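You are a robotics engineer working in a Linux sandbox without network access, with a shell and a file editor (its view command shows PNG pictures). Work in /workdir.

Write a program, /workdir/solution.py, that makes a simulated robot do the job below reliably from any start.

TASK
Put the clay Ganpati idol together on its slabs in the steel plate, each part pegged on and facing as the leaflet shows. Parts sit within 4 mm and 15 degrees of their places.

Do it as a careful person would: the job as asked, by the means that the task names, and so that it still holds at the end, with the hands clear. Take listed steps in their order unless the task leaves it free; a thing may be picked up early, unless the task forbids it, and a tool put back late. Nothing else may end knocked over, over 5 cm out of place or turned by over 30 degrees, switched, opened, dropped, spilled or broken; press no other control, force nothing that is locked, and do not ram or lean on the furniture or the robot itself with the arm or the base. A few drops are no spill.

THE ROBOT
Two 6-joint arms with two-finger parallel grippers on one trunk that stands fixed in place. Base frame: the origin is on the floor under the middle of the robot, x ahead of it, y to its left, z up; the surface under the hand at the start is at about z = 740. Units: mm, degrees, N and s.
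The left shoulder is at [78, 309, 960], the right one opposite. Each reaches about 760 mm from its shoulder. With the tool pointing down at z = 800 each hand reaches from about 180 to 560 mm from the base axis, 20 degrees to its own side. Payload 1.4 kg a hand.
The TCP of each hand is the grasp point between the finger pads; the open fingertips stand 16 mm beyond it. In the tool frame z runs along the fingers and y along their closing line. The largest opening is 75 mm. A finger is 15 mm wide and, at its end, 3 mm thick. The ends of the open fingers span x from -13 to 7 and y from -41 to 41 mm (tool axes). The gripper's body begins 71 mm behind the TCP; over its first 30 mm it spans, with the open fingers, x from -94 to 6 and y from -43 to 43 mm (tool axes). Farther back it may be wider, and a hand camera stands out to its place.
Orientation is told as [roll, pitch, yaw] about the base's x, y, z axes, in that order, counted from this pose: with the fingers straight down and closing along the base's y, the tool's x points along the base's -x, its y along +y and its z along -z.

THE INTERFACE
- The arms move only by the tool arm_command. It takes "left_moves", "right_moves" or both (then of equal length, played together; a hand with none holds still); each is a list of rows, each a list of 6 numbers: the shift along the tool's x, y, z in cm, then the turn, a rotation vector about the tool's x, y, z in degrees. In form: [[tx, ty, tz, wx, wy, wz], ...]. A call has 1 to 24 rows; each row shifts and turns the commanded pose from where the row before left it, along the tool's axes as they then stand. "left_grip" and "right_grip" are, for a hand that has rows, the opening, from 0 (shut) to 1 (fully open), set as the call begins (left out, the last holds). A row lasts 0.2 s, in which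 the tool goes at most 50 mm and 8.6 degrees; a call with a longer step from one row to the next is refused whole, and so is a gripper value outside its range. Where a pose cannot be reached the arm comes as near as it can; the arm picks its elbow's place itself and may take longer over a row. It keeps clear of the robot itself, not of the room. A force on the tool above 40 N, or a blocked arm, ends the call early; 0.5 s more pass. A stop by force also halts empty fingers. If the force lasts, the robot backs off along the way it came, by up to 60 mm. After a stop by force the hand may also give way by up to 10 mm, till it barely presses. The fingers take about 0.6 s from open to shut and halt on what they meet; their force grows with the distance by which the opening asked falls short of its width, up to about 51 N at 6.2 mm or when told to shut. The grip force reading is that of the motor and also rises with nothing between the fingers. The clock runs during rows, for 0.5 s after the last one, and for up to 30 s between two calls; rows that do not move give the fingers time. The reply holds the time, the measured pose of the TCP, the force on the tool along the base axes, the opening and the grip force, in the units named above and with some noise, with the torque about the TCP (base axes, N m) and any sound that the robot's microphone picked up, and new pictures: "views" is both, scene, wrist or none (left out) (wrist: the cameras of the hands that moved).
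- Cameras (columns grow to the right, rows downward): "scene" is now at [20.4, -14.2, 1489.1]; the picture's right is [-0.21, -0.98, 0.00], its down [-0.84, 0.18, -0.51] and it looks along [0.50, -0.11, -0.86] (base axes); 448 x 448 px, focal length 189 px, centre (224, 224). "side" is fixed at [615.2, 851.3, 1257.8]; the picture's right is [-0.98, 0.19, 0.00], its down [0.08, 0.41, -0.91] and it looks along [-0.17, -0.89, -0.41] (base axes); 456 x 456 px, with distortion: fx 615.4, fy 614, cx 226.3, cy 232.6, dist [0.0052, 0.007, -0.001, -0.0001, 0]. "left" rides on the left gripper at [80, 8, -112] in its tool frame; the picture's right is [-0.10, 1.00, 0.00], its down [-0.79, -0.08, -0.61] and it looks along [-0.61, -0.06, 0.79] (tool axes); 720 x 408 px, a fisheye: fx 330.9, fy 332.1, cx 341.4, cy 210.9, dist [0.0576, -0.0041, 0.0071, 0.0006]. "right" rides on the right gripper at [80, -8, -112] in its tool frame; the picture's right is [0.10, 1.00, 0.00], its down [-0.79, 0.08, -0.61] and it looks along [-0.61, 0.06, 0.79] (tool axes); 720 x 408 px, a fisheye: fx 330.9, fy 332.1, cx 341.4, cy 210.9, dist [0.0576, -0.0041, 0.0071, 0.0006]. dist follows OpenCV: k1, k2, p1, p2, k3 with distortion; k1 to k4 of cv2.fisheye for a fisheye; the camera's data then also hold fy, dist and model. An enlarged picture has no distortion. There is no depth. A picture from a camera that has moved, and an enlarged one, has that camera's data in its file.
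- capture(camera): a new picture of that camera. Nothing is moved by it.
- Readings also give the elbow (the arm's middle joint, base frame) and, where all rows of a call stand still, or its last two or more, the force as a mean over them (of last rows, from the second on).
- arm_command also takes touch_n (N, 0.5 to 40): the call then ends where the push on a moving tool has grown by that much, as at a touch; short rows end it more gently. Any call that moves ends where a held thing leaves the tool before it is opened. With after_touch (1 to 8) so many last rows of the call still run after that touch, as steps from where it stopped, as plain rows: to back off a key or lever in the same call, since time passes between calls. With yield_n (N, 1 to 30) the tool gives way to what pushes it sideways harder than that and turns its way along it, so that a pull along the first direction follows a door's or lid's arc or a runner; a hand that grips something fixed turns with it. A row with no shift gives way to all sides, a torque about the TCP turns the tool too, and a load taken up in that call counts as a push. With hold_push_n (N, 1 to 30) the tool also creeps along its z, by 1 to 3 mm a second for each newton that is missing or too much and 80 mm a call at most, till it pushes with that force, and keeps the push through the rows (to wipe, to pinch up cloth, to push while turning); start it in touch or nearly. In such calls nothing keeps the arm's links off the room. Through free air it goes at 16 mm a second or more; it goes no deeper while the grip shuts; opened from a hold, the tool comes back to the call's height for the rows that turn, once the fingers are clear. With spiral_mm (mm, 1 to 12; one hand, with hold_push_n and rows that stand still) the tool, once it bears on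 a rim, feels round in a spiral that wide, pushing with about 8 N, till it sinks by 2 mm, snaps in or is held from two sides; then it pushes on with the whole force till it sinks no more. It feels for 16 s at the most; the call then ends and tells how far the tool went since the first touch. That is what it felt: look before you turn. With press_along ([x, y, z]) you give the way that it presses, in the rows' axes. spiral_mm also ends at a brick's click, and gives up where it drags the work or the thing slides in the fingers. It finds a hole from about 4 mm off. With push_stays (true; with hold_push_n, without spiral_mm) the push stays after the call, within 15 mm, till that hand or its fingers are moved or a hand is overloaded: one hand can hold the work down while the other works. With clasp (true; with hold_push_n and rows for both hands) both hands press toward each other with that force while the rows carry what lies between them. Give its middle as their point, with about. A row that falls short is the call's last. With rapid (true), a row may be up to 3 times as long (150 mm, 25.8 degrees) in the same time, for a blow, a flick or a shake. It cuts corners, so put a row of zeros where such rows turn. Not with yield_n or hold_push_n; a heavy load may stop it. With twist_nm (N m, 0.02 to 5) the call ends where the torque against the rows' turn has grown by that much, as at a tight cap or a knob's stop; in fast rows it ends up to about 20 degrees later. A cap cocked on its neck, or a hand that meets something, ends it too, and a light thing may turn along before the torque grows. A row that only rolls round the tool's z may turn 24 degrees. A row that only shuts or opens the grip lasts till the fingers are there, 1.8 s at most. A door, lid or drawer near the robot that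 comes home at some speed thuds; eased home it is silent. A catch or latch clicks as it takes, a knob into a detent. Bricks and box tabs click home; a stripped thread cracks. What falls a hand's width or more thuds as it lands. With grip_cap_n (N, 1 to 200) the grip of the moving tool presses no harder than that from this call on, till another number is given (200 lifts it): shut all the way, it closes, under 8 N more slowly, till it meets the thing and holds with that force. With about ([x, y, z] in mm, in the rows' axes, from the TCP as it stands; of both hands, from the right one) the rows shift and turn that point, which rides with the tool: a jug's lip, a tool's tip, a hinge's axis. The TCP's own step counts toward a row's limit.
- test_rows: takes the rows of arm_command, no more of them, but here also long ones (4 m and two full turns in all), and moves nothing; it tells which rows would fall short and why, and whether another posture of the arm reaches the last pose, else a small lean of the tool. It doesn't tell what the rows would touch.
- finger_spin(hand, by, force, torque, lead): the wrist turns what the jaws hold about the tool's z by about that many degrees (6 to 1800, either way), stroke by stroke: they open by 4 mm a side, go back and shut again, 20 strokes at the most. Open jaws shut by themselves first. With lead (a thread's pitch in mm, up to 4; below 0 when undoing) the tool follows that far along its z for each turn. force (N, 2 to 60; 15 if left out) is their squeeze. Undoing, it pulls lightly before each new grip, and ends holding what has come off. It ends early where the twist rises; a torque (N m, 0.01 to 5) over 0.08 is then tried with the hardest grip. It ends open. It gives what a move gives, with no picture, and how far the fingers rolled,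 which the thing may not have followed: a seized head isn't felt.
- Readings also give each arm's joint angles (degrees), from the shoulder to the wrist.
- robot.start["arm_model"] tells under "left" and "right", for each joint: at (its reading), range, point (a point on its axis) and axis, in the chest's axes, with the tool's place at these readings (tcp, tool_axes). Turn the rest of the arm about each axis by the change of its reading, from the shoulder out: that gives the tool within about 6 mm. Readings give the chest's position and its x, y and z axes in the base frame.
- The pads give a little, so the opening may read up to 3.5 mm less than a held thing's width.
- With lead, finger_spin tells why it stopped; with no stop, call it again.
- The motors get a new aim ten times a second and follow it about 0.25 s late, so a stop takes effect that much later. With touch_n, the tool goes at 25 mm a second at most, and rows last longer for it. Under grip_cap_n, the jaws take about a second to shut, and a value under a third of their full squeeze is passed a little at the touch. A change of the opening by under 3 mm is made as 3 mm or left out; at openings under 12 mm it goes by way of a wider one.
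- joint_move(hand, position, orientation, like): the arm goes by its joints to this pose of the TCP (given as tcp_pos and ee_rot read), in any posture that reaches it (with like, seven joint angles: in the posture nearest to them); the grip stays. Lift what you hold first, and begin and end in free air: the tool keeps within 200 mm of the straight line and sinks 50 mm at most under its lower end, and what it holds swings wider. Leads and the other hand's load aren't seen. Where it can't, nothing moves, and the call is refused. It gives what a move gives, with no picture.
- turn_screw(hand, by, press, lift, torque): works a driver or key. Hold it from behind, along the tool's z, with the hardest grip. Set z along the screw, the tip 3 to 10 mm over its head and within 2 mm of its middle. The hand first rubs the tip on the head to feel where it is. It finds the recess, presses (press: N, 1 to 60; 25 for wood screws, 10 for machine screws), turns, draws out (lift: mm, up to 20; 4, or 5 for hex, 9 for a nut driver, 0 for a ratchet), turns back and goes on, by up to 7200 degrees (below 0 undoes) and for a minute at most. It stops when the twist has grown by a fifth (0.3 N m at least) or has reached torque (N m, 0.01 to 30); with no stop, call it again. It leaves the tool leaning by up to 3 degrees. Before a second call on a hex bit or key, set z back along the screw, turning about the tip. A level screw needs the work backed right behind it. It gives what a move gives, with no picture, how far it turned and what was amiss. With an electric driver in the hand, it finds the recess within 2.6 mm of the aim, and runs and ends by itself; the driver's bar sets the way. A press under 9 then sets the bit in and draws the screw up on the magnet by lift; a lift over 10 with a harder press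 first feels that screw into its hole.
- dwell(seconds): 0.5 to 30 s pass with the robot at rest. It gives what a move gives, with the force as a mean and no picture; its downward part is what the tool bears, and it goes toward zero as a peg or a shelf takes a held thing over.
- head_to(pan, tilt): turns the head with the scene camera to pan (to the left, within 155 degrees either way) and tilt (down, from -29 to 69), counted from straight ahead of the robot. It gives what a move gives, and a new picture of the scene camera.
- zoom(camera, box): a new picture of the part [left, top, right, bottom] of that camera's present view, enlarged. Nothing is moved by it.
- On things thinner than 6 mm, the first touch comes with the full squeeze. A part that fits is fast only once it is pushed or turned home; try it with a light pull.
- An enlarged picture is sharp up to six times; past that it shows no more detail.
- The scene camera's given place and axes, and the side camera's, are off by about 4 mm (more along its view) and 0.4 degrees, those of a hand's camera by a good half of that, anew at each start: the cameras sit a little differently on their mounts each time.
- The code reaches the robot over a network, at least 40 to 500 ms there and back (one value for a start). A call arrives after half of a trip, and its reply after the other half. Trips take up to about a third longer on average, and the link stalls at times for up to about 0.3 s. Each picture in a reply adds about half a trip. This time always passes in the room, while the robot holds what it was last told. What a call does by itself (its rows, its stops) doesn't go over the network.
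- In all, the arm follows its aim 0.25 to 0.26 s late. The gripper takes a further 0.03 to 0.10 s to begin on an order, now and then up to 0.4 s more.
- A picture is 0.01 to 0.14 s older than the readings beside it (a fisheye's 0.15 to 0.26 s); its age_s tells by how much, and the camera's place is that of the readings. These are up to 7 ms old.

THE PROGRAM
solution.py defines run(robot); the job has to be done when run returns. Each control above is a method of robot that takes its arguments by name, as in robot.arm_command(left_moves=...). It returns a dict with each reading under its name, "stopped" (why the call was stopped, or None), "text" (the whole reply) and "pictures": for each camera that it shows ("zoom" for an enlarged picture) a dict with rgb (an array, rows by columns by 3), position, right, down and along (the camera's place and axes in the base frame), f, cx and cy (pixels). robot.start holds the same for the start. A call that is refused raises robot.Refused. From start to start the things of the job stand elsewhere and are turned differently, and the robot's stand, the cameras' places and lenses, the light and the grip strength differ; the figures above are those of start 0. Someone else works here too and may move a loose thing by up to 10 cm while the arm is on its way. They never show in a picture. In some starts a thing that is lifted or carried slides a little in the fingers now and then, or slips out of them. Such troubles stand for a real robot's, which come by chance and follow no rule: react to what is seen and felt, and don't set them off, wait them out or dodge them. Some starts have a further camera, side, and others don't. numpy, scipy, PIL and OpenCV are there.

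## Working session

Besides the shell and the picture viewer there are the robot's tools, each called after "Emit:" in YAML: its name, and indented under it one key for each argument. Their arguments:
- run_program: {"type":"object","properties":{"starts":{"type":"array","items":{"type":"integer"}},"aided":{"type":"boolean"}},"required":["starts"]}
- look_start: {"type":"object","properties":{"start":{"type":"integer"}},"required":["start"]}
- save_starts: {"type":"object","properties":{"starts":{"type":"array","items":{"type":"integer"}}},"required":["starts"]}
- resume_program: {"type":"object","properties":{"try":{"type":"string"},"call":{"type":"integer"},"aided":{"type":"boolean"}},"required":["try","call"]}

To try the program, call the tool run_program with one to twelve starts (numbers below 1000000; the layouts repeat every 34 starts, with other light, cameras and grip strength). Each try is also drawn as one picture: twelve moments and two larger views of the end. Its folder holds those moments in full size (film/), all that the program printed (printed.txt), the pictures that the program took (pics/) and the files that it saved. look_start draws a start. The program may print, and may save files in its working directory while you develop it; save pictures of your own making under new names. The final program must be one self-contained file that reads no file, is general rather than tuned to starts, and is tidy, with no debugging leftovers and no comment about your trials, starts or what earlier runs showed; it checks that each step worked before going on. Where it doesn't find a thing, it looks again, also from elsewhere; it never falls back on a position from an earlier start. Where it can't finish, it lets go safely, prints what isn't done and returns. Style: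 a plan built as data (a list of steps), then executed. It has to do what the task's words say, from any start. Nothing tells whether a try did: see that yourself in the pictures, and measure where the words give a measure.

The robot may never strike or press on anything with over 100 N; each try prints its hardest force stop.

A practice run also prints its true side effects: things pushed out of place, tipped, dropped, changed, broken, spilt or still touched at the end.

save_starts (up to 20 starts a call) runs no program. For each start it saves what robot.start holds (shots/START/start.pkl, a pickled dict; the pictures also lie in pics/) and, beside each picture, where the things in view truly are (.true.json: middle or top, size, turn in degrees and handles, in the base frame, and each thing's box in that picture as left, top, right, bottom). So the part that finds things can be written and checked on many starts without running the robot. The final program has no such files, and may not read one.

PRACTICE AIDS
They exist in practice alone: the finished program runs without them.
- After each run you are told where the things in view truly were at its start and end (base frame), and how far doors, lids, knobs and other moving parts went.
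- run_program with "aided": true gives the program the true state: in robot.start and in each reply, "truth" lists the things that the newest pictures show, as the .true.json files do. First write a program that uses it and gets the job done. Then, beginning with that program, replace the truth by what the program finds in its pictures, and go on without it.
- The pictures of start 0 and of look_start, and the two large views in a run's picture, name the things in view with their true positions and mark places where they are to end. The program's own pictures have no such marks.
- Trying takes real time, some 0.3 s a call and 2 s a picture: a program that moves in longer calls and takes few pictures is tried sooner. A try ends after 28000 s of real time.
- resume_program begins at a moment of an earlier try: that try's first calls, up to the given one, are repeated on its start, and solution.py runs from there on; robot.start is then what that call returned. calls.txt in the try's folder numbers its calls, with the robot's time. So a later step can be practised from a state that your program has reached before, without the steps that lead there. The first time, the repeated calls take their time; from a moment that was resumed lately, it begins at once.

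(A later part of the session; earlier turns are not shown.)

Emit:
run_program:
  starts: [20,21,22,23,24,25,26,27,28,29]

```text
start 20: the program ran to its end; ended at 280 s after 178 calls; force stops 0; side effects: none; picture: runs/023_start20/film.png
truly, at the start (base frame, mm): idol base middle [432.0, -132.0, 760.0], turned -91.0 degrees; belly ball middle [428.0, 90.0, 780.0], turned -90.0 degrees; chest piece middle [459.0, -347.0, 773.0], turned 44.0 degrees; right leg middle [296.0, 84.0, 769.0], turned 161.0 degrees; blessing arm middle [343.0, 246.0, 776.0], turned -152.0 degrees; bolster middle [323.0, 328.0, 751.0], turned -99.0 degrees; ear middle [457.0, 314.0, 745.0], turned -108.0 degrees; left leg middle [329.0, -378.0, 769.0], turned -162.0 degrees; open-handed arm middle [302.0, -481.0, 776.0], turned -90.0 degrees; bolster middle [408.0, -514.0, 763.0], turned -11.0 degrees; ear middle [462.0, -535.0, 773.0], turned -124.0 degrees; elephant head middle [602.0, 189.0, 767.0], turned -73.0 degrees; trunk middle [624.0, 16.0, 756.0], turned -2.0 degrees; crown middle [630.0, -398.0, 762.0], turned 80.0 degrees; little modak middle [282.0, -534.0, 763.0], turned -6.0 degrees; little mouse middle [506.0, 303.0, 748.0], turned 161.0 degrees
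truly, at the end (base frame, mm): idol base middle [432.0, -132.0, 760.0], turned -91.0 degrees; belly ball middle [428.0, 90.0, 780.0], turned -90.0 degrees; chest piece middle [459.0, -347.0, 773.0], turned 44.0 degrees; right leg middle [296.0, 84.0, 769.0], turned 161.0 degrees; blessing arm middle [343.0, 246.0, 776.0], turned -152.0 degrees; bolster middle [323.0, 328.0, 751.0], turned -99.0 degrees; ear middle [457.0, 314.0, 745.0], turned -108.0 degrees; left leg middle [329.0, -378.0, 769.0], turned -162.0 degrees; open-handed arm middle [302.0, -481.0, 776.0], turned -90.0 degrees; bolster middle [408.0, -514.0, 763.0], turned -11.0 degrees; ear middle [462.0, -535.0, 773.0], turned -124.0 degrees; elephant head middle [602.0, 189.0, 767.0], turned -73.0 degrees; trunk middle [624.0, 16.0, 756.0], turned -2.0 degrees; crown middle [630.0, -398.0, 762.0], turned 80.0 degrees; little modak middle [282.0, -534.0, 763.0], turned -6.0 degrees; little mouse middle [506.0, 303.0, 748.0], turned 161.0 degrees

    ~~~~^^^^^^^^^^^^^^^^^^^^^^^^^^^^^^^
  File "/workdir/dev/frozen/lib_833789.py", line 3551, in keep
    def keep(*a,**k): DEV.keep(*a,**k)
                      ~~~~~~~~^^^^^^^^
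  File "/workdir/dev/devrun.py", line 40, in keep
    elif what=='confirm': e.update(shots=[dict(view=pv(L,v),things={'p':pp(L,a[0])[:2]},blockers=[(kname(L,b.solid),b.T) for b in a[2]],matches={}) for v in L.close_ups(a[0],a[1])],share=a[0].share)
                                                                                                           ^^^^^^^
AttributeError: 'Box' object has no attribute 'solid'

start 21: the program ran to its end; ended at 252 s after 159 calls; force stops 0; side effects: none; picture: runs/023_start21/film.png
truly, at the start (base frame, mm): idol base middle [460.0, -238.0, 760.0], turned -91.0 degrees; belly ball middle [478.0, -10.0, 780.0], turned -90.0 degrees; chest piece middle [482.0, -465.0, 773.0], turned 3.0 degrees; right leg middle [357.0, 7.0, 769.0], turned -84.0 degrees; blessing arm middle [419.0, 249.0, 764.0], turned 126.0 degrees; bolster middle [423.0, 181.0, 763.0], turned 62.0 degrees; ear middle [345.0, 175.0, 773.0], turned -160.0 degrees; left leg middle [345.0, -477.0, 769.0], turned -120.0 degrees; open-handed arm middle [352.0, -581.0, 776.0], turned -90.0 degrees; bolster middle [527.0, -532.0, 763.0], turned 113.0 degrees; ear middle [545.0, -629.0, 773.0], turned 38.0 degrees; elephant head middle [656.0, 154.0, 767.0], turned 150.0 degrees; trunk middle [653.0, 43.0, 756.0], turned 5.0 degrees; crown middle [573.0, -460.0, 774.0], turned -90.0 degrees; little modak middle [428.0, -650.0, 763.0], turned -62.0 degrees; little mouse middle [485.0, 232.0, 749.0], turned 44.0 degrees
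truly, at the end (base frame, mm): idol base middle [460.0, -238.0, 760.0], turned -91.0 degrees; belly ball middle [478.0, -10.0, 780.0], turned -90.0 degrees; chest piece middle [482.0, -465.0, 773.0], turned 3.0 degrees; right leg middle [357.0, 7.0, 769.0], turned -84.0 degrees; blessing arm middle [419.0, 249.0, 764.0], turned 126.0 degrees; bolster middle [423.0, 181.0, 763.0], turned 62.0 degrees; ear middle [345.0, 175.0, 773.0], turned -160.0 degrees; left leg middle [345.0, -477.0, 769.0], turned -120.0 degrees; open-handed arm middle [352.0, -581.0, 776.0], turned -90.0 degrees; bolster middle [527.0, -532.0, 763.0], turned 113.0 degrees; ear middle [545.0, -629.0, 773.0], turned 38.0 degrees; elephant head middle [656.0, 154.0, 767.0], turned 150.0 degrees; trunk middle [653.0, 43.0, 756.0], turned 5.0 degrees; crown middle [573.0, -460.0, 774.0], turned -90.0 degrees; little modak middle [428.0, -650.0, 763.0], turned -62.0 degrees; little mouse middle [485.0, 232.0, 749.0], turned 44.0 degrees

    ~~~~^^^^^^^^^^^^^^^^^^^^^^^^^^^^^^^
  File "/workdir/dev/frozen/lib_833789.py", line 3551, in keep
    def keep(*a,**k): DEV.keep(*a,**k)
                      ~~~~~~~~^^^^^^^^
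  File "/workdir/dev/devrun.py", line 40, in keep
    elif what=='confirm': e.update(shots=[dict(view=pv(L,v),things={'p':pp(L,a[0])[:2]},blockers=[(kname(L,b.solid),b.T) for b in a[2]],matches={}) for v in L.close_ups(a[0],a[1])],share=a[0].share)
                                                                                                           ^^^^^^^
AttributeError: 'Box' object has no attribute 'solid'

start 22: the program ran to its end; ended at 284 s after 199 calls; force stops 0; side effects: none; picture: runs/023_start22/film.png
truly, at the start (base frame, mm): idol base middle [433.0, -140.0, 760.0], turned -90.0 degrees; belly ball middle [411.0, 89.0, 780.0], turned -94.0 degrees; chest piece middle [416.0, -394.0, 773.0], turned 179.0 degrees; right leg middle [291.0, 114.0, 769.0], turned -88.0 degrees; blessing arm middle [469.0, 320.0, 764.0], turned 8.0 degrees; bolster middle [304.0, 195.0, 763.0], turned 135.0 degrees; ear middle [321.0, 354.0, 745.0], turned -30.0 degrees; left leg middle [313.0, -363.0, 769.0], turned 98.0 degrees; open-handed arm middle [302.0, -481.0, 776.0], turned -90.0 degrees; bolster middle [435.0, -483.0, 763.0], turned 129.0 degrees; ear middle [492.0, -496.0, 773.0], turned -52.0 degrees; elephant head middle [626.0, 152.0, 767.0], turned -17.0 degrees; trunk middle [595.0, 130.0, 756.0], turned 24.0 degrees; crown middle [627.0, -400.0, 762.0], turned 86.0 degrees; little modak middle [475.0, -551.0, 763.0], turned 132.0 degrees; little mouse middle [248.0, 238.0, 761.0], turned -64.0 degrees
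truly, at the end (base frame, mm): idol base middle [433.0, -140.0, 760.0], turned -90.0 degrees; belly ball middle [411.0, 89.0, 780.0], turned -94.0 degrees; chest piece middle [416.0, -394.0, 773.0], turned 179.0 degrees; right leg middle [291.0, 114.0, 769.0], turned -88.0 degrees; blessing arm middle [469.0, 320.0, 764.0], turned 8.0 degrees; bolster middle [304.0, 195.0, 763.0], turned 135.0 degrees; ear middle [321.0, 354.0, 745.0], turned -30.0 degrees; left leg middle [313.0, -363.0, 769.0], turned 98.0 degrees; open-handed arm middle [302.0, -481.0, 776.0], turned -90.0 degrees; bolster middle [435.0, -483.0, 763.0], turned 129.0 degrees; ear middle [492.0, -496.0, 773.0], turned -52.0 degrees; elephant head middle [626.0, 152.0, 767.0], turned -17.0 degrees; trunk middle [595.0, 130.0, 756.0], turned 24.0 degrees; crown middle [627.0, -400.0, 762.0], turned 86.0 degrees; little modak middle [475.0, -551.0, 763.0], turned 132.0 degrees; little mouse middle [248.0, 238.0, 761.0], turned -64.0 degrees

    ~~~~^^^^^^^^^^^^^^^^^^^^^^^^^^^^^^^
  File "/workdir/dev/frozen/lib_833789.py", line 3551, in keep
    def keep(*a,**k): DEV.keep(*a,**k)
                      ~~~~~~~~^^^^^^^^
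  File "/workdir/dev/devrun.py", line 40, in keep
    elif what=='confirm': e.update(shots=[dict(view=pv(L,v),things={'p':pp(L,a[0])[:2]},blockers=[(kname(L,b.solid),b.T) for b in a[2]],matches={}) for v in L.close_ups(a[0],a[1])],share=a[0].share)
                                                                                                           ^^^^^^^
AttributeError: 'Box' object has no attribute 'solid'

start 23: the program ran to its end; ended at 221 s after 166 calls; force stops 0; side effects: none; picture: runs/023_start23/film.png
truly, at the start (base frame, mm): idol base middle [436.0, -99.0, 760.0], turned -89.0 degrees; belly ball middle [478.0, 140.0, 780.0], turned -90.0 degrees; chest piece middle [478.0, -335.0, 773.0], turned -78.0 degrees; right leg middle [346.0, 167.0, 769.0], turned -53.0 degrees; blessing arm middle [385.0, 375.0, 764.0], turned 124.0 degrees; bolster middle [325.0, 286.0, 763.0], turned -143.0 degrees; ear middle [519.0, 234.0, 773.0], turned -132.0 degrees; left leg middle [355.0, -334.0, 769.0], turned -137.0 degrees; open-handed arm middle [352.0, -431.0, 776.0], turned -90.0 degrees; bolster middle [426.0, -426.0, 763.0], turned 98.0 degrees; ear middle [516.0, -424.0, 773.0], turned 30.0 degrees; elephant head middle [591.0, 196.0, 778.0], turned -52.0 degrees; trunk middle [646.0, 324.0, 752.0], turned 5.0 degrees; crown middle [656.0, -350.0, 762.0], turned 139.0 degrees; little modak middle [540.0, -540.0, 749.0], turned 6.0 degrees; little mouse middle [443.0, 364.0, 749.0], turned 100.0 degrees
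truly, at the end (base frame, mm): idol base middle [436.0, -99.0, 760.0], turned -89.0 degrees; belly ball middle [478.0, 140.0, 780.0], turned -90.0 degrees; chest piece middle [478.0, -335.0, 773.0], turned -78.0 degrees; right leg middle [346.0, 167.0, 769.0], turned -53.0 degrees; blessing arm middle [385.0, 375.0, 764.0], turned 124.0 degrees; bolster middle [325.0, 286.0, 763.0], turned -143.0 degrees; ear middle [519.0, 234.0, 773.0], turned -132.0 degrees; left leg middle [355.0, -334.0, 769.0], turned -137.0 degrees; open-handed arm middle [352.0, -431.0, 776.0], turned -90.0 degrees; bolster middle [426.0, -426.0, 763.0], turned 98.0 degrees; ear middle [516.0, -424.0, 773.0], turned 30.0 degrees; elephant head middle [591.0, 196.0, 778.0], turned -52.0 degrees; trunk middle [646.0, 324.0, 752.0], turned 5.0 degrees; crown middle [656.0, -350.0, 762.0], turned 139.0 degrees; little modak middle [540.0, -540.0, 749.0], turned 6.0 degrees; little mouse middle [443.0, 364.0, 749.0], turned 100.0 degrees

    ~~~~^^^^^^^^^^^^^^^^^^^^^^^^^^^^^^^
  File "/workdir/dev/frozen/lib_833789.py", line 3551, in keep
    def keep(*a,**k): DEV.keep(*a,**k)
                      ~~~~~~~~^^^^^^^^
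  File "/workdir/dev/devrun.py", line 40, in keep
    elif what=='confirm': e.update(shots=[dict(view=pv(L,v),things={'p':pp(L,a[0])[:2]},blockers=[(kname(L,b.solid),b.T) for b in a[2]],matches={}) for v in L.close_ups(a[0],a[1])],share=a[0].share)
                                                                                                           ^^^^^^^
AttributeError: 'Box' object has no attribute 'solid'

start 24: the program ran to its end; ended at 248 s after 163 calls; force stops 0; side effects: none; picture: runs/023_start24/film.png
truly, at the start (base frame, mm): idol base middle [446.0, -139.0, 760.0], turned -90.0 degrees; belly ball middle [478.0, 90.0, 780.0], turned -90.0 degrees; chest piece middle [439.0, -397.0, 773.0], turned 179.0 degrees; right leg middle [301.0, 101.0, 769.0], turned 118.0 degrees; blessing arm middle [313.0, 317.0, 764.0], turned -114.0 degrees; bolster middle [450.0, 299.0, 759.0], turned -88.0 degrees; ear middle [468.0, 225.0, 773.0], turned 77.0 degrees; left leg middle [339.0, -407.0, 769.0], turned 118.0 degrees; open-handed arm middle [352.0, -481.0, 776.0], turned -90.0 degrees; bolster middle [424.0, -513.0, 763.0], turned -104.0 degrees; ear middle [505.0, -526.0, 773.0], turned -139.0 degrees; elephant head middle [592.0, 134.0, 778.0], turned -17.0 degrees; trunk middle [701.0, 225.0, 756.0], turned 115.0 degrees; crown middle [670.0, -462.0, 762.0], turned 179.0 degrees; little modak middle [361.0, -568.0, 763.0], turned -165.0 degrees; little mouse middle [374.0, 234.0, 761.0], turned 180.0 degrees
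truly, at the end (base frame, mm): idol base middle [446.0, -139.0, 760.0], turned -90.0 degrees; belly ball middle [478.0, 90.0, 780.0], turned -90.0 degrees; chest piece middle [439.0, -397.0, 773.0], turned 179.0 degrees; right leg middle [301.0, 101.0, 769.0], turned 118.0 degrees; blessing arm middle [313.0, 317.0, 764.0], turned -114.0 degrees; bolster middle [450.0, 299.0, 759.0], turned -88.0 degrees; ear middle [468.0, 225.0, 773.0], turned 77.0 degrees; left leg middle [339.0, -407.0, 769.0], turned 118.0 degrees; open-handed arm middle [352.0, -481.0, 776.0], turned -90.0 degrees; bolster middle [424.0, -513.0, 763.0], turned -104.0 degrees; ear middle [505.0, -526.0, 773.0], turned -139.0 degrees; elephant head middle [592.0, 134.0, 778.0], turned -17.0 degrees; trunk middle [701.0, 225.0, 756.0], turned 115.0 degrees; crown middle [670.0, -462.0, 762.0], turned 179.0 degrees; little modak middle [361.0, -568.0, 763.0], turned -165.0 degrees; little mouse middle [374.0, 234.0, 761.0], turned 180.0 degrees

    ~~~~^^^^^^^^^^^^^^^^^^^^^^^^^^^^^^^
  File "/workdir/dev/frozen/lib_833789.py", line 3551, in keep
    def keep(*a,**k): DEV.keep(*a,**k)
                      ~~~~~~~~^^^^^^^^
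  File "/workdir/dev/devrun.py", line 40, in keep
    elif what=='confirm': e.update(shots=[dict(view=pv(L,v),things={'p':pp(L,a[0])[:2]},blockers=[(kname(L,b.solid),b.T) for b in a[2]],matches={}) for v in L.close_ups(a[0],a[1])],share=a[0].share)
                                                                                                           ^^^^^^^
AttributeError: 'Box' object has no attribute 'solid'

start 25: the program ran to its end; ended at 233 s after 163 calls; force stops 0; side effects: none; picture: runs/023_start25/film.png
truly, at the start (base frame, mm): idol base middle [433.0, -240.0, 760.0], turned -90.0 degrees; belly ball middle [437.0, -11.0, 780.0], turned -90.0 degrees; chest piece middle [410.0, -477.0, 773.0], turned 5.0 degrees; right leg middle [289.0, 30.0, 769.0], turned -98.0 degrees; blessing arm middle [319.0, 100.0, 776.0], turned -90.0 degrees; bolster middle [323.0, 225.0, 751.0], turned 74.0 degrees; ear middle [401.0, 214.0, 745.0], turned 141.0 degrees; left leg middle [297.0, -451.0, 769.0], turned -73.0 degrees; open-handed arm middle [285.0, -573.0, 776.0], turned -95.0 degrees; bolster middle [367.0, -584.0, 763.0], turned 154.0 degrees; ear middle [428.0, -566.0, 773.0], turned 56.0 degrees; elephant head middle [526.0, 43.0, 778.0], turned 76.0 degrees; trunk middle [622.0, 152.0, 746.0], turned -88.0 degrees; crown middle [516.0, -471.0, 774.0], turned -95.0 degrees; little modak middle [343.0, -708.0, 748.0], turned 83.0 degrees; little mouse middle [415.0, 166.0, 761.0], turned 173.0 degrees
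truly, at the end (base frame, mm): idol base middle [433.0, -240.0, 760.0], turned -90.0 degrees; belly ball middle [437.0, -11.0, 780.0], turned -90.0 degrees; chest piece middle [410.0, -477.0, 773.0], turned 5.0 degrees; right leg middle [289.0, 30.0, 769.0], turned -98.0 degrees; blessing arm middle [319.0, 100.0, 776.0], turned -90.0 degrees; bolster middle [323.0, 225.0, 751.0], turned 74.0 degrees; ear middle [401.0, 214.0, 745.0], turned 141.0 degrees; left leg middle [297.0, -451.0, 769.0], turned -73.0 degrees; open-handed arm middle [285.0, -573.0, 776.0], turned -95.0 degrees; bolster middle [367.0, -584.0, 763.0], turned 154.0 degrees; ear middle [428.0, -566.0, 773.0], turned 56.0 degrees; elephant head middle [526.0, 43.0, 778.0], turned 76.0 degrees; trunk middle [622.0, 152.0, 746.0], turned -88.0 degrees; crown middle [516.0, -471.0, 774.0], turned -95.0 degrees; little modak middle [343.0, -708.0, 748.0], turned 83.0 degrees; little mouse middle [415.0, 166.0, 761.0], turned 173.0 degrees

    ~~~~^^^^^^^^^^^^^^^^^^^^^^^^^^^^^^^
  File "/workdir/dev/frozen/lib_833789.py", line 3551, in keep
    def keep(*a,**k): DEV.keep(*a,**k)
                      ~~~~~~~~^^^^^^^^
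  File "/workdir/dev/devrun.py", line 40, in keep
    elif what=='confirm': e.update(shots=[dict(view=pv(L,v),things={'p':pp(L,a[0])[:2]},blockers=[(kname(L,b.solid),b.T) for b in a[2]],matches={}) for v in L.close_ups(a[0],a[1])],share=a[0].share)
                                                                                                           ^^^^^^^
AttributeError: 'Box' object has no attribute 'solid'

start 26: the program ran to its end; ended at 271 s after 168 calls; force stops 0; side effects: none; picture: runs/023_start26/film.png
truly, at the start (base frame, mm): idol base middle [469.0, -139.0, 760.0], turned -92.0 degrees; belly ball middle [478.0, 90.0, 780.0], turned -90.0 degrees; chest piece middle [473.0, -354.0, 773.0], turned 107.0 degrees; right leg middle [357.0, 107.0, 769.0], turned -84.0 degrees; blessing arm middle [361.0, 201.0, 776.0], turned -90.0 degrees; bolster middle [315.0, 311.0, 751.0], turned -4.0 degrees; ear middle [374.0, 305.0, 751.0], turned 152.0 degrees; left leg middle [355.0, -356.0, 769.0], turned -63.0 degrees; open-handed arm middle [352.0, -481.0, 776.0], turned -90.0 degrees; bolster middle [532.0, -452.0, 763.0], turned 173.0 degrees; ear middle [524.0, -526.0, 773.0], turned 57.0 degrees; elephant head middle [556.0, 131.0, 778.0], turned 10.0 degrees; trunk middle [647.0, 79.0, 756.0], turned 32.0 degrees; crown middle [573.0, -360.0, 774.0], turned -90.0 degrees; little modak middle [385.0, -549.0, 763.0], turned 29.0 degrees; little mouse middle [464.0, 285.0, 761.0], turned -101.0 degrees
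truly, at the end (base frame, mm): idol base middle [469.0, -139.0, 760.0], turned -92.0 degrees; belly ball middle [478.0, 90.0, 780.0], turned -90.0 degrees; chest piece middle [473.0, -354.0, 773.0], turned 107.0 degrees; right leg middle [357.0, 107.0, 769.0], turned -84.0 degrees; blessing arm middle [361.0, 201.0, 776.0], turned -90.0 degrees; bolster middle [315.0, 311.0, 751.0], turned -4.0 degrees; ear middle [374.0, 305.0, 751.0], turned 152.0 degrees; left leg middle [355.0, -356.0, 769.0], turned -63.0 degrees; open-handed arm middle [352.0, -481.0, 776.0], turned -90.0 degrees; bolster middle [532.0, -452.0, 763.0], turned 173.0 degrees; ear middle [524.0, -526.0, 773.0], turned 57.0 degrees; elephant head middle [556.0, 131.0, 778.0], turned 10.0 degrees; trunk middle [647.0, 79.0, 756.0], turned 32.0 degrees; crown middle [573.0, -360.0, 774.0], turned -90.0 degrees; little modak middle [385.0, -549.0, 763.0], turned 29.0 degrees; little mouse middle [464.0, 285.0, 761.0], turned -101.0 degrees

    ~~~~^^^^^^^^^^^^^^^^^^^^^^^^^^^^^^^
  File "/workdir/dev/frozen/lib_833789.py", line 3551, in keep
    def keep(*a,**k): DEV.keep(*a,**k)
                      ~~~~~~~~^^^^^^^^
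  File "/workdir/dev/devrun.py", line 40, in keep
    elif what=='confirm': e.update(shots=[dict(view=pv(L,v),things={'p':pp(L,a[0])[:2]},blockers=[(kname(L,b.solid),b.T) for b in a[2]],matches={}) for v in L.close_ups(a[0],a[1])],share=a[0].share)
                                                                                                           ^^^^^^^
AttributeError: 'Box' object has no attribute 'solid'

start 27: the program ran to its end; ended at 419 s after 285 calls; force stops 0; side effects: none; picture: runs/023_start27/film.png
truly, at the start (base frame, mm): idol base middle [505.0, -52.0, 760.0], turned 91.0 degrees; belly ball middle [528.0, 190.0, 780.0], turned -90.0 degrees; chest piece middle [528.0, -285.0, 773.0], turned -78.0 degrees; right leg middle [354.0, 169.0, 769.0], turned 103.0 degrees; blessing arm middle [477.0, 311.0, 776.0], turned -83.0 degrees; bolster middle [392.0, 403.0, 751.0], turned -1.0 degrees; ear middle [472.0, 467.0, 745.0], turned 57.0 degrees; left leg middle [410.0, -291.0, 769.0], turned 101.0 degrees; open-handed arm middle [402.0, -381.0, 776.0], turned -90.0 degrees; bolster middle [517.0, -388.0, 763.0], turned -17.0 degrees; ear middle [581.0, -393.0, 773.0], turned -132.0 degrees; elephant head middle [733.0, 239.0, 767.0], turned 83.0 degrees; trunk middle [668.0, 207.0, 763.0], turned -10.0 degrees; crown middle [623.0, -260.0, 774.0], turned -90.0 degrees; little modak middle [350.0, -427.0, 763.0], turned -78.0 degrees; little mouse middle [553.0, 433.0, 749.0], turned -46.0 degrees
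truly, at the end (base frame, mm): idol base middle [505.0, -52.0, 760.0], turned 91.0 degrees; belly ball middle [528.0, 190.0, 780.0], turned -90.0 degrees; chest piece middle [528.0, -285.0, 773.0], turned -78.0 degrees; right leg middle [354.0, 169.0, 769.0], turned 103.0 degrees; blessing arm middle [477.0, 311.0, 776.0], turned -83.0 degrees; bolster middle [392.0, 403.0, 751.0], turned -1.0 degrees; ear middle [472.0, 467.0, 745.0], turned 57.0 degrees; left leg middle [410.0, -291.0, 769.0], turned 101.0 degrees; open-handed arm middle [402.0, -381.0, 776.0], turned -90.0 degrees; bolster middle [517.0, -388.0, 763.0], turned -17.0 degrees; ear middle [581.0, -393.0, 773.0], turned -132.0 degrees; elephant head middle [733.0, 239.0, 767.0], turned 83.0 degrees; trunk middle [668.0, 207.0, 763.0], turned -10.0 degrees; crown middle [623.0, -260.0, 774.0], turned -90.0 degrees; little modak middle [350.0, -427.0, 763.0], turned -78.0 degrees; little mouse middle [553.0, 433.0, 749.0], turned -46.0 degrees
getting ready: the right camera cannot get there
getting ready: the right camera cannot get there
getting ready: the right camera cannot get there
Not done: right bolster, left bolster, belly, right leg, left leg, mouse, chest, blessing arm, open-handed arm, head, trunk, right ear, left ear, crown, modak, halo

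start 28: the program ran to its end; ended at 243 s after 178 calls; force stops 0; side effects: none; picture: runs/023_start28/film.png
truly, at the start (base frame, mm): idol base middle [397.0, -34.0, 760.0], turned -92.0 degrees; belly ball middle [428.0, 190.0, 780.0], turned -90.0 degrees; chest piece middle [464.0, -294.0, 773.0], turned 10.0 degrees; right leg middle [307.0, 207.0, 769.0], turned -84.0 degrees; blessing arm middle [357.0, 338.0, 776.0], turned 0.0 degrees; bolster middle [437.0, 428.0, 751.0], turned -88.0 degrees; ear middle [423.0, 378.0, 773.0], turned 18.0 degrees; left leg middle [355.0, -297.0, 769.0], turned -169.0 degrees; open-handed arm middle [316.0, -379.0, 776.0], turned -89.0 degrees; bolster middle [414.0, -396.0, 763.0], turned 122.0 degrees; ear middle [469.0, -428.0, 773.0], turned -143.0 degrees; elephant head middle [521.0, 201.0, 778.0], turned -100.0 degrees; trunk middle [579.0, 312.0, 760.0], turned -160.0 degrees; crown middle [629.0, -323.0, 762.0], turned 87.0 degrees; little modak middle [269.0, -468.0, 763.0], turned -77.0 degrees; little mouse middle [476.0, 315.0, 761.0], turned 157.0 degrees
truly, at the end (base frame, mm): idol base middle [397.0, -34.0, 760.0], turned -92.0 degrees; belly ball middle [428.0, 190.0, 780.0], turned -90.0 degrees; chest piece middle [464.0, -294.0, 773.0], turned 10.0 degrees; right leg middle [307.0, 207.0, 769.0], turned -84.0 degrees; blessing arm middle [357.0, 338.0, 776.0], turned 0.0 degrees; bolster middle [437.0, 428.0, 751.0], turned -88.0 degrees; ear middle [423.0, 378.0, 773.0], turned 18.0 degrees; left leg middle [355.0, -297.0, 769.0], turned -169.0 degrees; open-handed arm middle [316.0, -379.0, 776.0], turned -89.0 degrees; bolster middle [414.0, -396.0, 763.0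], turned 122.0 degrees; ear middle [469.0, -428.0, 773.0], turned -143.0 degrees; elephant head middle [521.0, 201.0, 778.0], turned -100.0 degrees; trunk middle [579.0, 312.0, 760.0], turned -160.0 degrees; crown middle [629.0, -323.0, 762.0], turned 87.0 degrees; little modak middle [269.0, -468.0, 763.0], turned -77.0 degrees; little mouse middle [476.0, 315.0, 761.0], turned 157.0 degrees

    ~~~~^^^^^^^^^^^^^^^^^^^^^^^^^^^^^^^
  File "/workdir/dev/frozen/lib_833789.py", line 3551, in keep
    def keep(*a,**k): DEV.keep(*a,**k)
                      ~~~~~~~~^^^^^^^^
  File "/workdir/dev/devrun.py", line 40, in keep
    elif what=='confirm': e.update(shots=[dict(view=pv(L,v),things={'p':pp(L,a[0])[:2]},blockers=[(kname(L,b.solid),b.T) for b in a[2]],matches={}) for v in L.close_ups(a[0],a[1])],share=a[0].share)
                                                                                                           ^^^^^^^
AttributeError: 'Box' object has no attribute 'solid'

start 29: the program ran to its end; ended at 553 s after 460 calls; force stops 0; side effects: none; picture: runs/023_start29/film.png
truly, at the start (base frame, mm): idol base middle [516.0, -183.0, 760.0], turned -90.0 degrees; belly ball middle [528.0, 40.0, 780.0], turned -90.0 degrees; chest piece middle [528.0, -435.0, 773.0], turned -78.0 degrees; right leg middle [359.0, 25.0, 769.0], turned -108.0 degrees; blessing arm middle [356.0, 171.0, 776.0], turned 60.0 degrees; bolster middle [534.0, 157.0, 763.0], turned 0.0 degrees; ear middle [384.0, 279.0, 745.0], turned -23.0 degrees; left leg middle [390.0, -433.0, 769.0], turned 97.0 degrees; open-handed arm middle [402.0, -531.0, 776.0], turned -90.0 degrees; bolster middle [491.0, -530.0, 763.0], turned 118.0 degrees; ear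 middle [591.0, -490.0, 773.0], turned -61.0 degrees; elephant head middle [697.0, 141.0, 766.0], turned 55.0 degrees; trunk middle [624.0, 121.0, 765.0], turned -102.0 degrees; crown middle [623.0, -410.0, 774.0], turned -90.0 degrees; little modak middle [434.0, -643.0, 747.0], turned -126.0 degrees; little mouse middle [587.0, 262.0, 748.0], turned -14.0 degrees
truly, at the end (base frame, mm): idol base middle [423.0, -165.0, 760.0], turned -90.0 degrees; belly ball middle [528.0, 40.0, 780.0], turned -90.0 degrees; chest piece middle [528.0, -435.0, 773.0], turned -78.0 degrees; right leg middle [359.0, 25.0, 769.0], turned -108.0 degrees; blessing arm middle [356.0, 171.0, 776.0], turned 60.0 degrees; bolster middle [534.0, 157.0, 763.0], turned 0.0 degrees; ear middle [384.0, 279.0, 745.0], turned -23.0 degrees; left leg middle [390.0, -433.0, 769.0], turned 97.0 degrees; open-handed arm middle [402.0, -531.0, 776.0], turned -90.0 degrees; bolster middle [491.0, -530.0, 763.0], turned 118.0 degrees; ear middle [591.0, -490.0, 773.0], turned -61.0 degrees; elephant head middle [697.0, 141.0, 766.0], turned 55.0 degrees; trunk middle [624.0, 121.0, 765.0], turned -102.0 degrees; crown middle [623.0, -410.0, 774.0], turned -90.0 degrees; little modak middle [434.0, -643.0, 747.0], turned -126.0 degrees; little mouse middle [587.0, 262.0, 748.0], turned -14.0 degrees
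getting ready: the pegs on the slabs do not show well enough

    ~~~~^^^^^^^^^^^^^^^^^^^^^^^^^^^^^^^
  File "/workdir/dev/frozen/lib_833789.py", line 3551, in keep
    def keep(*a,**k): DEV.keep(*a,**k)
                      ~~~~~~~~^^^^^^^^
  File "/workdir/dev/devrun.py", line 40, in keep
    elif what=='confirm': e.update(shots=[dict(view=pv(L,v),things={'p':pp(L,a[0])[:2]},blockers=[(kname(L,b.solid),b.T) for b in a[2]],matches={}) for v in L.close_ups(a[0],a[1])],share=a[0].share)
                                                                                                           ^^^^^^^
AttributeError: 'Box' object has no attribute 'solid'
```

```bash
cd /workdir && sed -i "s/blockers=\[(kname(L,b.solid),b.T) for b in a\[2\]\]/blockers=[(kname(L,b.solid),b.T) for b in a[2] if hasattr(b,'solid')]/" dev/devrun.py && grep -c "for b in a\[2\] if" dev/devrun.py; cat runs/023_start27/say.txt | cut -c1-150; cat src/48_survey.py | sed -n 85,160p; cat src/50_pegs.py
```

```text
1
23 t17 base 0.89 [506.9 -48.6 735.6]
23 t17 base 0.58 [516.8 -48.3 735.9]
98 t147 TROUBLE getting ready the right camera cannot get there
115 t150 base 0.86 [504.5 -48.4 739.5]
115 t150 base 0.55 [514.3 -48.1 739.8]
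192 t278 TROUBLE getting ready the right camera cannot get there
209 t281 base 0.85 [504.3 -48.4 739.9]
209 t281 base 0.55 [514.  -48.1 740.2]
283 t417 TROUBLE getting ready the right camera cannot get there
285 t419 END cpu 99
        weight = plan.repaint(tile, np.float32(np.outer(np.hanning(height), np.hanning(width)) ** 2))[..., None]
        total += plan.repaint(tile) * np.float32(gain) * weight
        weights += weight
    total /= weights
    plan.rgb = np.uint8(np.minimum(total * (165 / np.percentile(total[::8, ::8].mean(2), 70)), 255))
    return plan


def oblong(plan, mask, level):
    """The middle, the size and the turn of the least oblong round a mask, at a height."""
    return cv2.minAreaRect(np.float32(plan.on_level(pixels_of(mask), level)[:, :2]))


def find_base(plan):
    """The slabs' pose: they are the largest oblong of clay. Its height tells by how much the camera's is off."""
    found = []
    for blob in itertools.islice(blobs(grown(grown(plan.clay > 0.5, 8), -8), 15000), 4):
        centre, size, yaw = oblong(plan, blob, TABLE + 15)
        if 140 < min(size) and max(size) < 260:
            close = plan.facing(np.array([*centre, TABLE]), 170, 1.3)
            for half_turn in (0, 180):
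                T = pose(rot(Z, yaw + half_turn + 90 * (size[0] < size[1])), (*centre, TABLE))
                chain = loosely(T, T[:3, 3], (0, 0, 8), (15, 15, 7))
                shots = [Shot(close, (), {SLABS: (SLABS.solid, chain)})]
                slide(shots, chain[1], (20, 20, 0))
                fit(shots, (6, 5, 4, 3, 2, 1.5), 2.5)
                found.append((agreement(shots, SLABS)[0], end_of(chain)))
                log('base', found[-1][0], found[-1][1][:3, 3])  # dev
    share, T = max(found, key=lambda entry: entry[0], default=(0, None))
    return T if share > 0.3 else None


def fixtures_on(board, side):
    """Boxes round the post and the pegs that stand on the board on one side of the plate."""
    yaw = (np.degrees(np.arctan2(board.T[1, 0], board.T[0, 0])) + 45) % 90 - 45
    return [Box.standing((board.centre + rot(Z, yaw) @ [*place, 0])[:2], size, yaw, BOARD + height)
            for place, size, height in FIXTURES[side]]


def find_furniture(plan, base):
    """The boards, and boxes round what else is in the way: their fixtures, cloth, pots, and last the leaflet."""
    r, g, _ = np.moveaxis(np.log(cv2.GaussianBlur(plan.rgb, (0, 0), 1) + np.float32(8)), 2, 0)
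    plate = cv2.circle(np.zeros(r.shape, np.uint8), np.int32(plan.project(base[:3, 3] + 12 * Z)), 190, 1, -1) > 0
    redness = r - g - np.median((r - g)[plan.rgb.any(2) & (r > 4.6)])
    ruddy = grown(grown(grown((redness > 0.17) & ~plate, -2), 7), -5)
    boards, others = [], []
    for blob in blobs(ruddy, 1500):
        body, (centre, size, yaw) = grown(grown(blob, -16), 16), oblong(plan, blob, BOARD - 4)
        if body.sum() > 50000 and np.median(redness[blob]) < 0.6:
            boards.append(Box.standing(*oblong(plan, body, BOARD - 4), BOARD))
            others += fixtures_on(boards[-1], 'left' if centre[1] > base[1, 3] else 'right')
        elif min(size) > 35 and centre[0] > base[0, 3] - 200:
            others.append(Box.standing(centre, np.subtract(size, 16), yaw, TABLE + 32))
    ink = cv2.morphologyEx(g, cv2.MORPH_BLACKHAT, np.ones((7, 7), np.uint8)) > 0.1
    ink &= ~(plate | grown(plan.clay > 0.5, 10) | grown(ruddy | ~plan.rgb.any(2), 7))
    return boards, [*others, find_leaflet(plan.on_level(pixels_of(ink), TABLE), base)]


def find_leaflet(ink, base):
    """A box behind the leaflet, which leans back: its foot is a long line of ink with bare table before it."""
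    found = []
    for yaw in np.arange(-24, 24, 0.5):
        T = base @ pose(rot(Z, yaw))
        cells = np.histogram2d(*apply(inv(T), ink).T[:2], (np.arange(-320, 324, 4), np.arange(110, 330, 2)))[0] > 0
        line = (cells[:, :-1] | cells[:, 1:]).sum(0)
        for k in range(12, 75):
            found.append((line[k] - 2 * line[k - 12:k - 5].mean(), T @ pose(p=(0, 111 + 2 * k, 0)), cells[:, k - 1:k + 20]))
    _, T, cells = max(found, key=lambda entry: entry[0])
    inked = np.convolve(np.minimum(cells.sum(1), 3) - 0.5, np.ones(104), 'valid')
    return Box(T @ pose(rot(X, -34), (4 * inked.argmax() - 112, -8, 0)) @ pose(p=(0, 100, 130)), np.array([228, 100, 200]))


# ======================================================================== pegs and self-calibration

BASE_PEGS = np.array([[56.3, 43, 32], [-56.3, 43, 32], [13.05, 53, 32], [-13.05, 53, 32], [0, 9.7, 32],
                      [52.2, -26.35, 32], [-52.2, -26.35, 32], [40.3, -72.6, 18.3]])


def peg_spots(view, scale):
    """Middles of the tan spots of a peg's size that stand out from plain clay."""
    area = 45 * scale ** 2
    rgb = cv2.GaussianBlur(view.rgb.astype(np.float32), (0, 0), 0.8) + 10
    warm = np.log(rgb[..., 0] / rgb[..., 2])
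    coarse = np.clip(warm * 100 + 100, 0, 255).astype(np.uint8)
    warm -= (cv2.medianBlur(coarse, min(int(np.sqrt(area) * 3.5) | 1, 255)).astype(np.float32) - 99.5) / 100
    labels, _ = ndimage.label(warm > 0.25)
    spots = []
    for label, box in enumerate(ndimage.find_objects(labels), 1):
        if not 0.2 * area < (labels[box] == label).sum() < 2.5 * area:
            continue
        box = tuple(slice(max(0, s.start - 5), s.stop + 5) for s in box)
        spot, values = labels[box] == label, warm[box]
        away = ndimage.distance_transform_cdt(~spot, 'taxicab')
        ring = values[(away > 3) & (away <= 5)]
        peak = np.percentile(values[spot], 70)
        if not ring.size or peak < 0.35 or np.percentile(abs(ring), 85) > 0.12:
            continue
        ground = np.median(ring)
        v, u = ndimage.center_of_mass(np.clip((values - ground) / (peak - ground) * 2.5 - 0.5, 0, 1) * (away <= 2))
        spots.append([u + box[1].start + 0.5, v + box[0].start + 0.5])
    return np.reshape(spots, (-1, 2))


def match_base_pegs(view, base, reach):
    """Which of the base's pegs show where, if they lie within reach (mm) of their expected places."""
    scale = view.scale(base[:3, 3])
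    spots, expected = peg_spots(view, scale), view.project(apply(base, BASE_PEGS))
    design = np.c_[expected, np.ones(len(expected))]
    best, best_score = None, 4
    for anchor, spot in itertools.product(expected[[4, 5, 6, 0, 1]], spots):
        if norm(spot - anchor) > reach * scale:
            continue
        guess = expected + spot - anchor
        for tolerance in (9, 6, 4):
            gaps = norm(guess[:, None] - spots)
            nearest, found = gaps.argmin(1), gaps.min(1) < tolerance * scale
            if found.sum() < 5:
                break
            guess = design @ np.linalg.lstsq(design[found], spots[nearest[found]], rcond=None)[0]
        else:
            score = found.sum() - gaps.min(1)[found].mean() / scale / 4
            if score > best_score and len(set(nearest[found])) == found.sum():
                best, best_score = (np.flatnonzero(found), spots[nearest[found]]), score
    return best


@dataclass
class Sighting:
    """Base pegs in one picture. posture is the arm's joint angles before its zeros are added."""
    view: View
    posture: np.ndarray
    pegs: np.ndarray
    pixels: np.ndarray


def calibrate(sightings, models, base):
    """Fits the arms' errors and the base's place to all sightings; gives that place and each sighting's miss."""
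    def unpack(x):
        for k, hand in enumerate(HANDS):
            models[hand].set(x[3 + 15 * k:18 + 15 * k])
        return shifted(base @ pose(rot(Z, x[2])), (x[0], x[1], 0))

    def misses(x):
        pegs = apply(unpack(x), BASE_PEGS)
        cameras = {hand: iter(models[hand].tool(postures[hand] + models[hand].zeros) @ models[hand].mount)
                   for hand in HANDS}
        return [(s.view.at(next(cameras[s.view.hand])).project(pegs[s.pegs]) - s.pixels) / s.view.scale(base[:3, 3])
                for s in sightings]

    def residuals(x):
        r = np.concatenate(misses(x)).ravel() / 0.6
        return np.r_[r / (1 + (r / 2) ** 2) ** 0.25, x / spread]

    postures = {hand: np.reshape([s.posture for s in sightings if s.view.hand == hand], (-1, 6)) for hand in HANDS}
    spread = np.r_[8, 8, 2, ArmModel.SPREAD, ArmModel.SPREAD]
    x = least_squares(residuals, np.r_[0, 0, 0, *(models[hand].errors for hand in HANDS)], x_scale=spread, ftol=1e-4,
                      max_nfev=20).x
    return unpack(x), np.array([np.median(norm(m)) for m in misses(x)])
```

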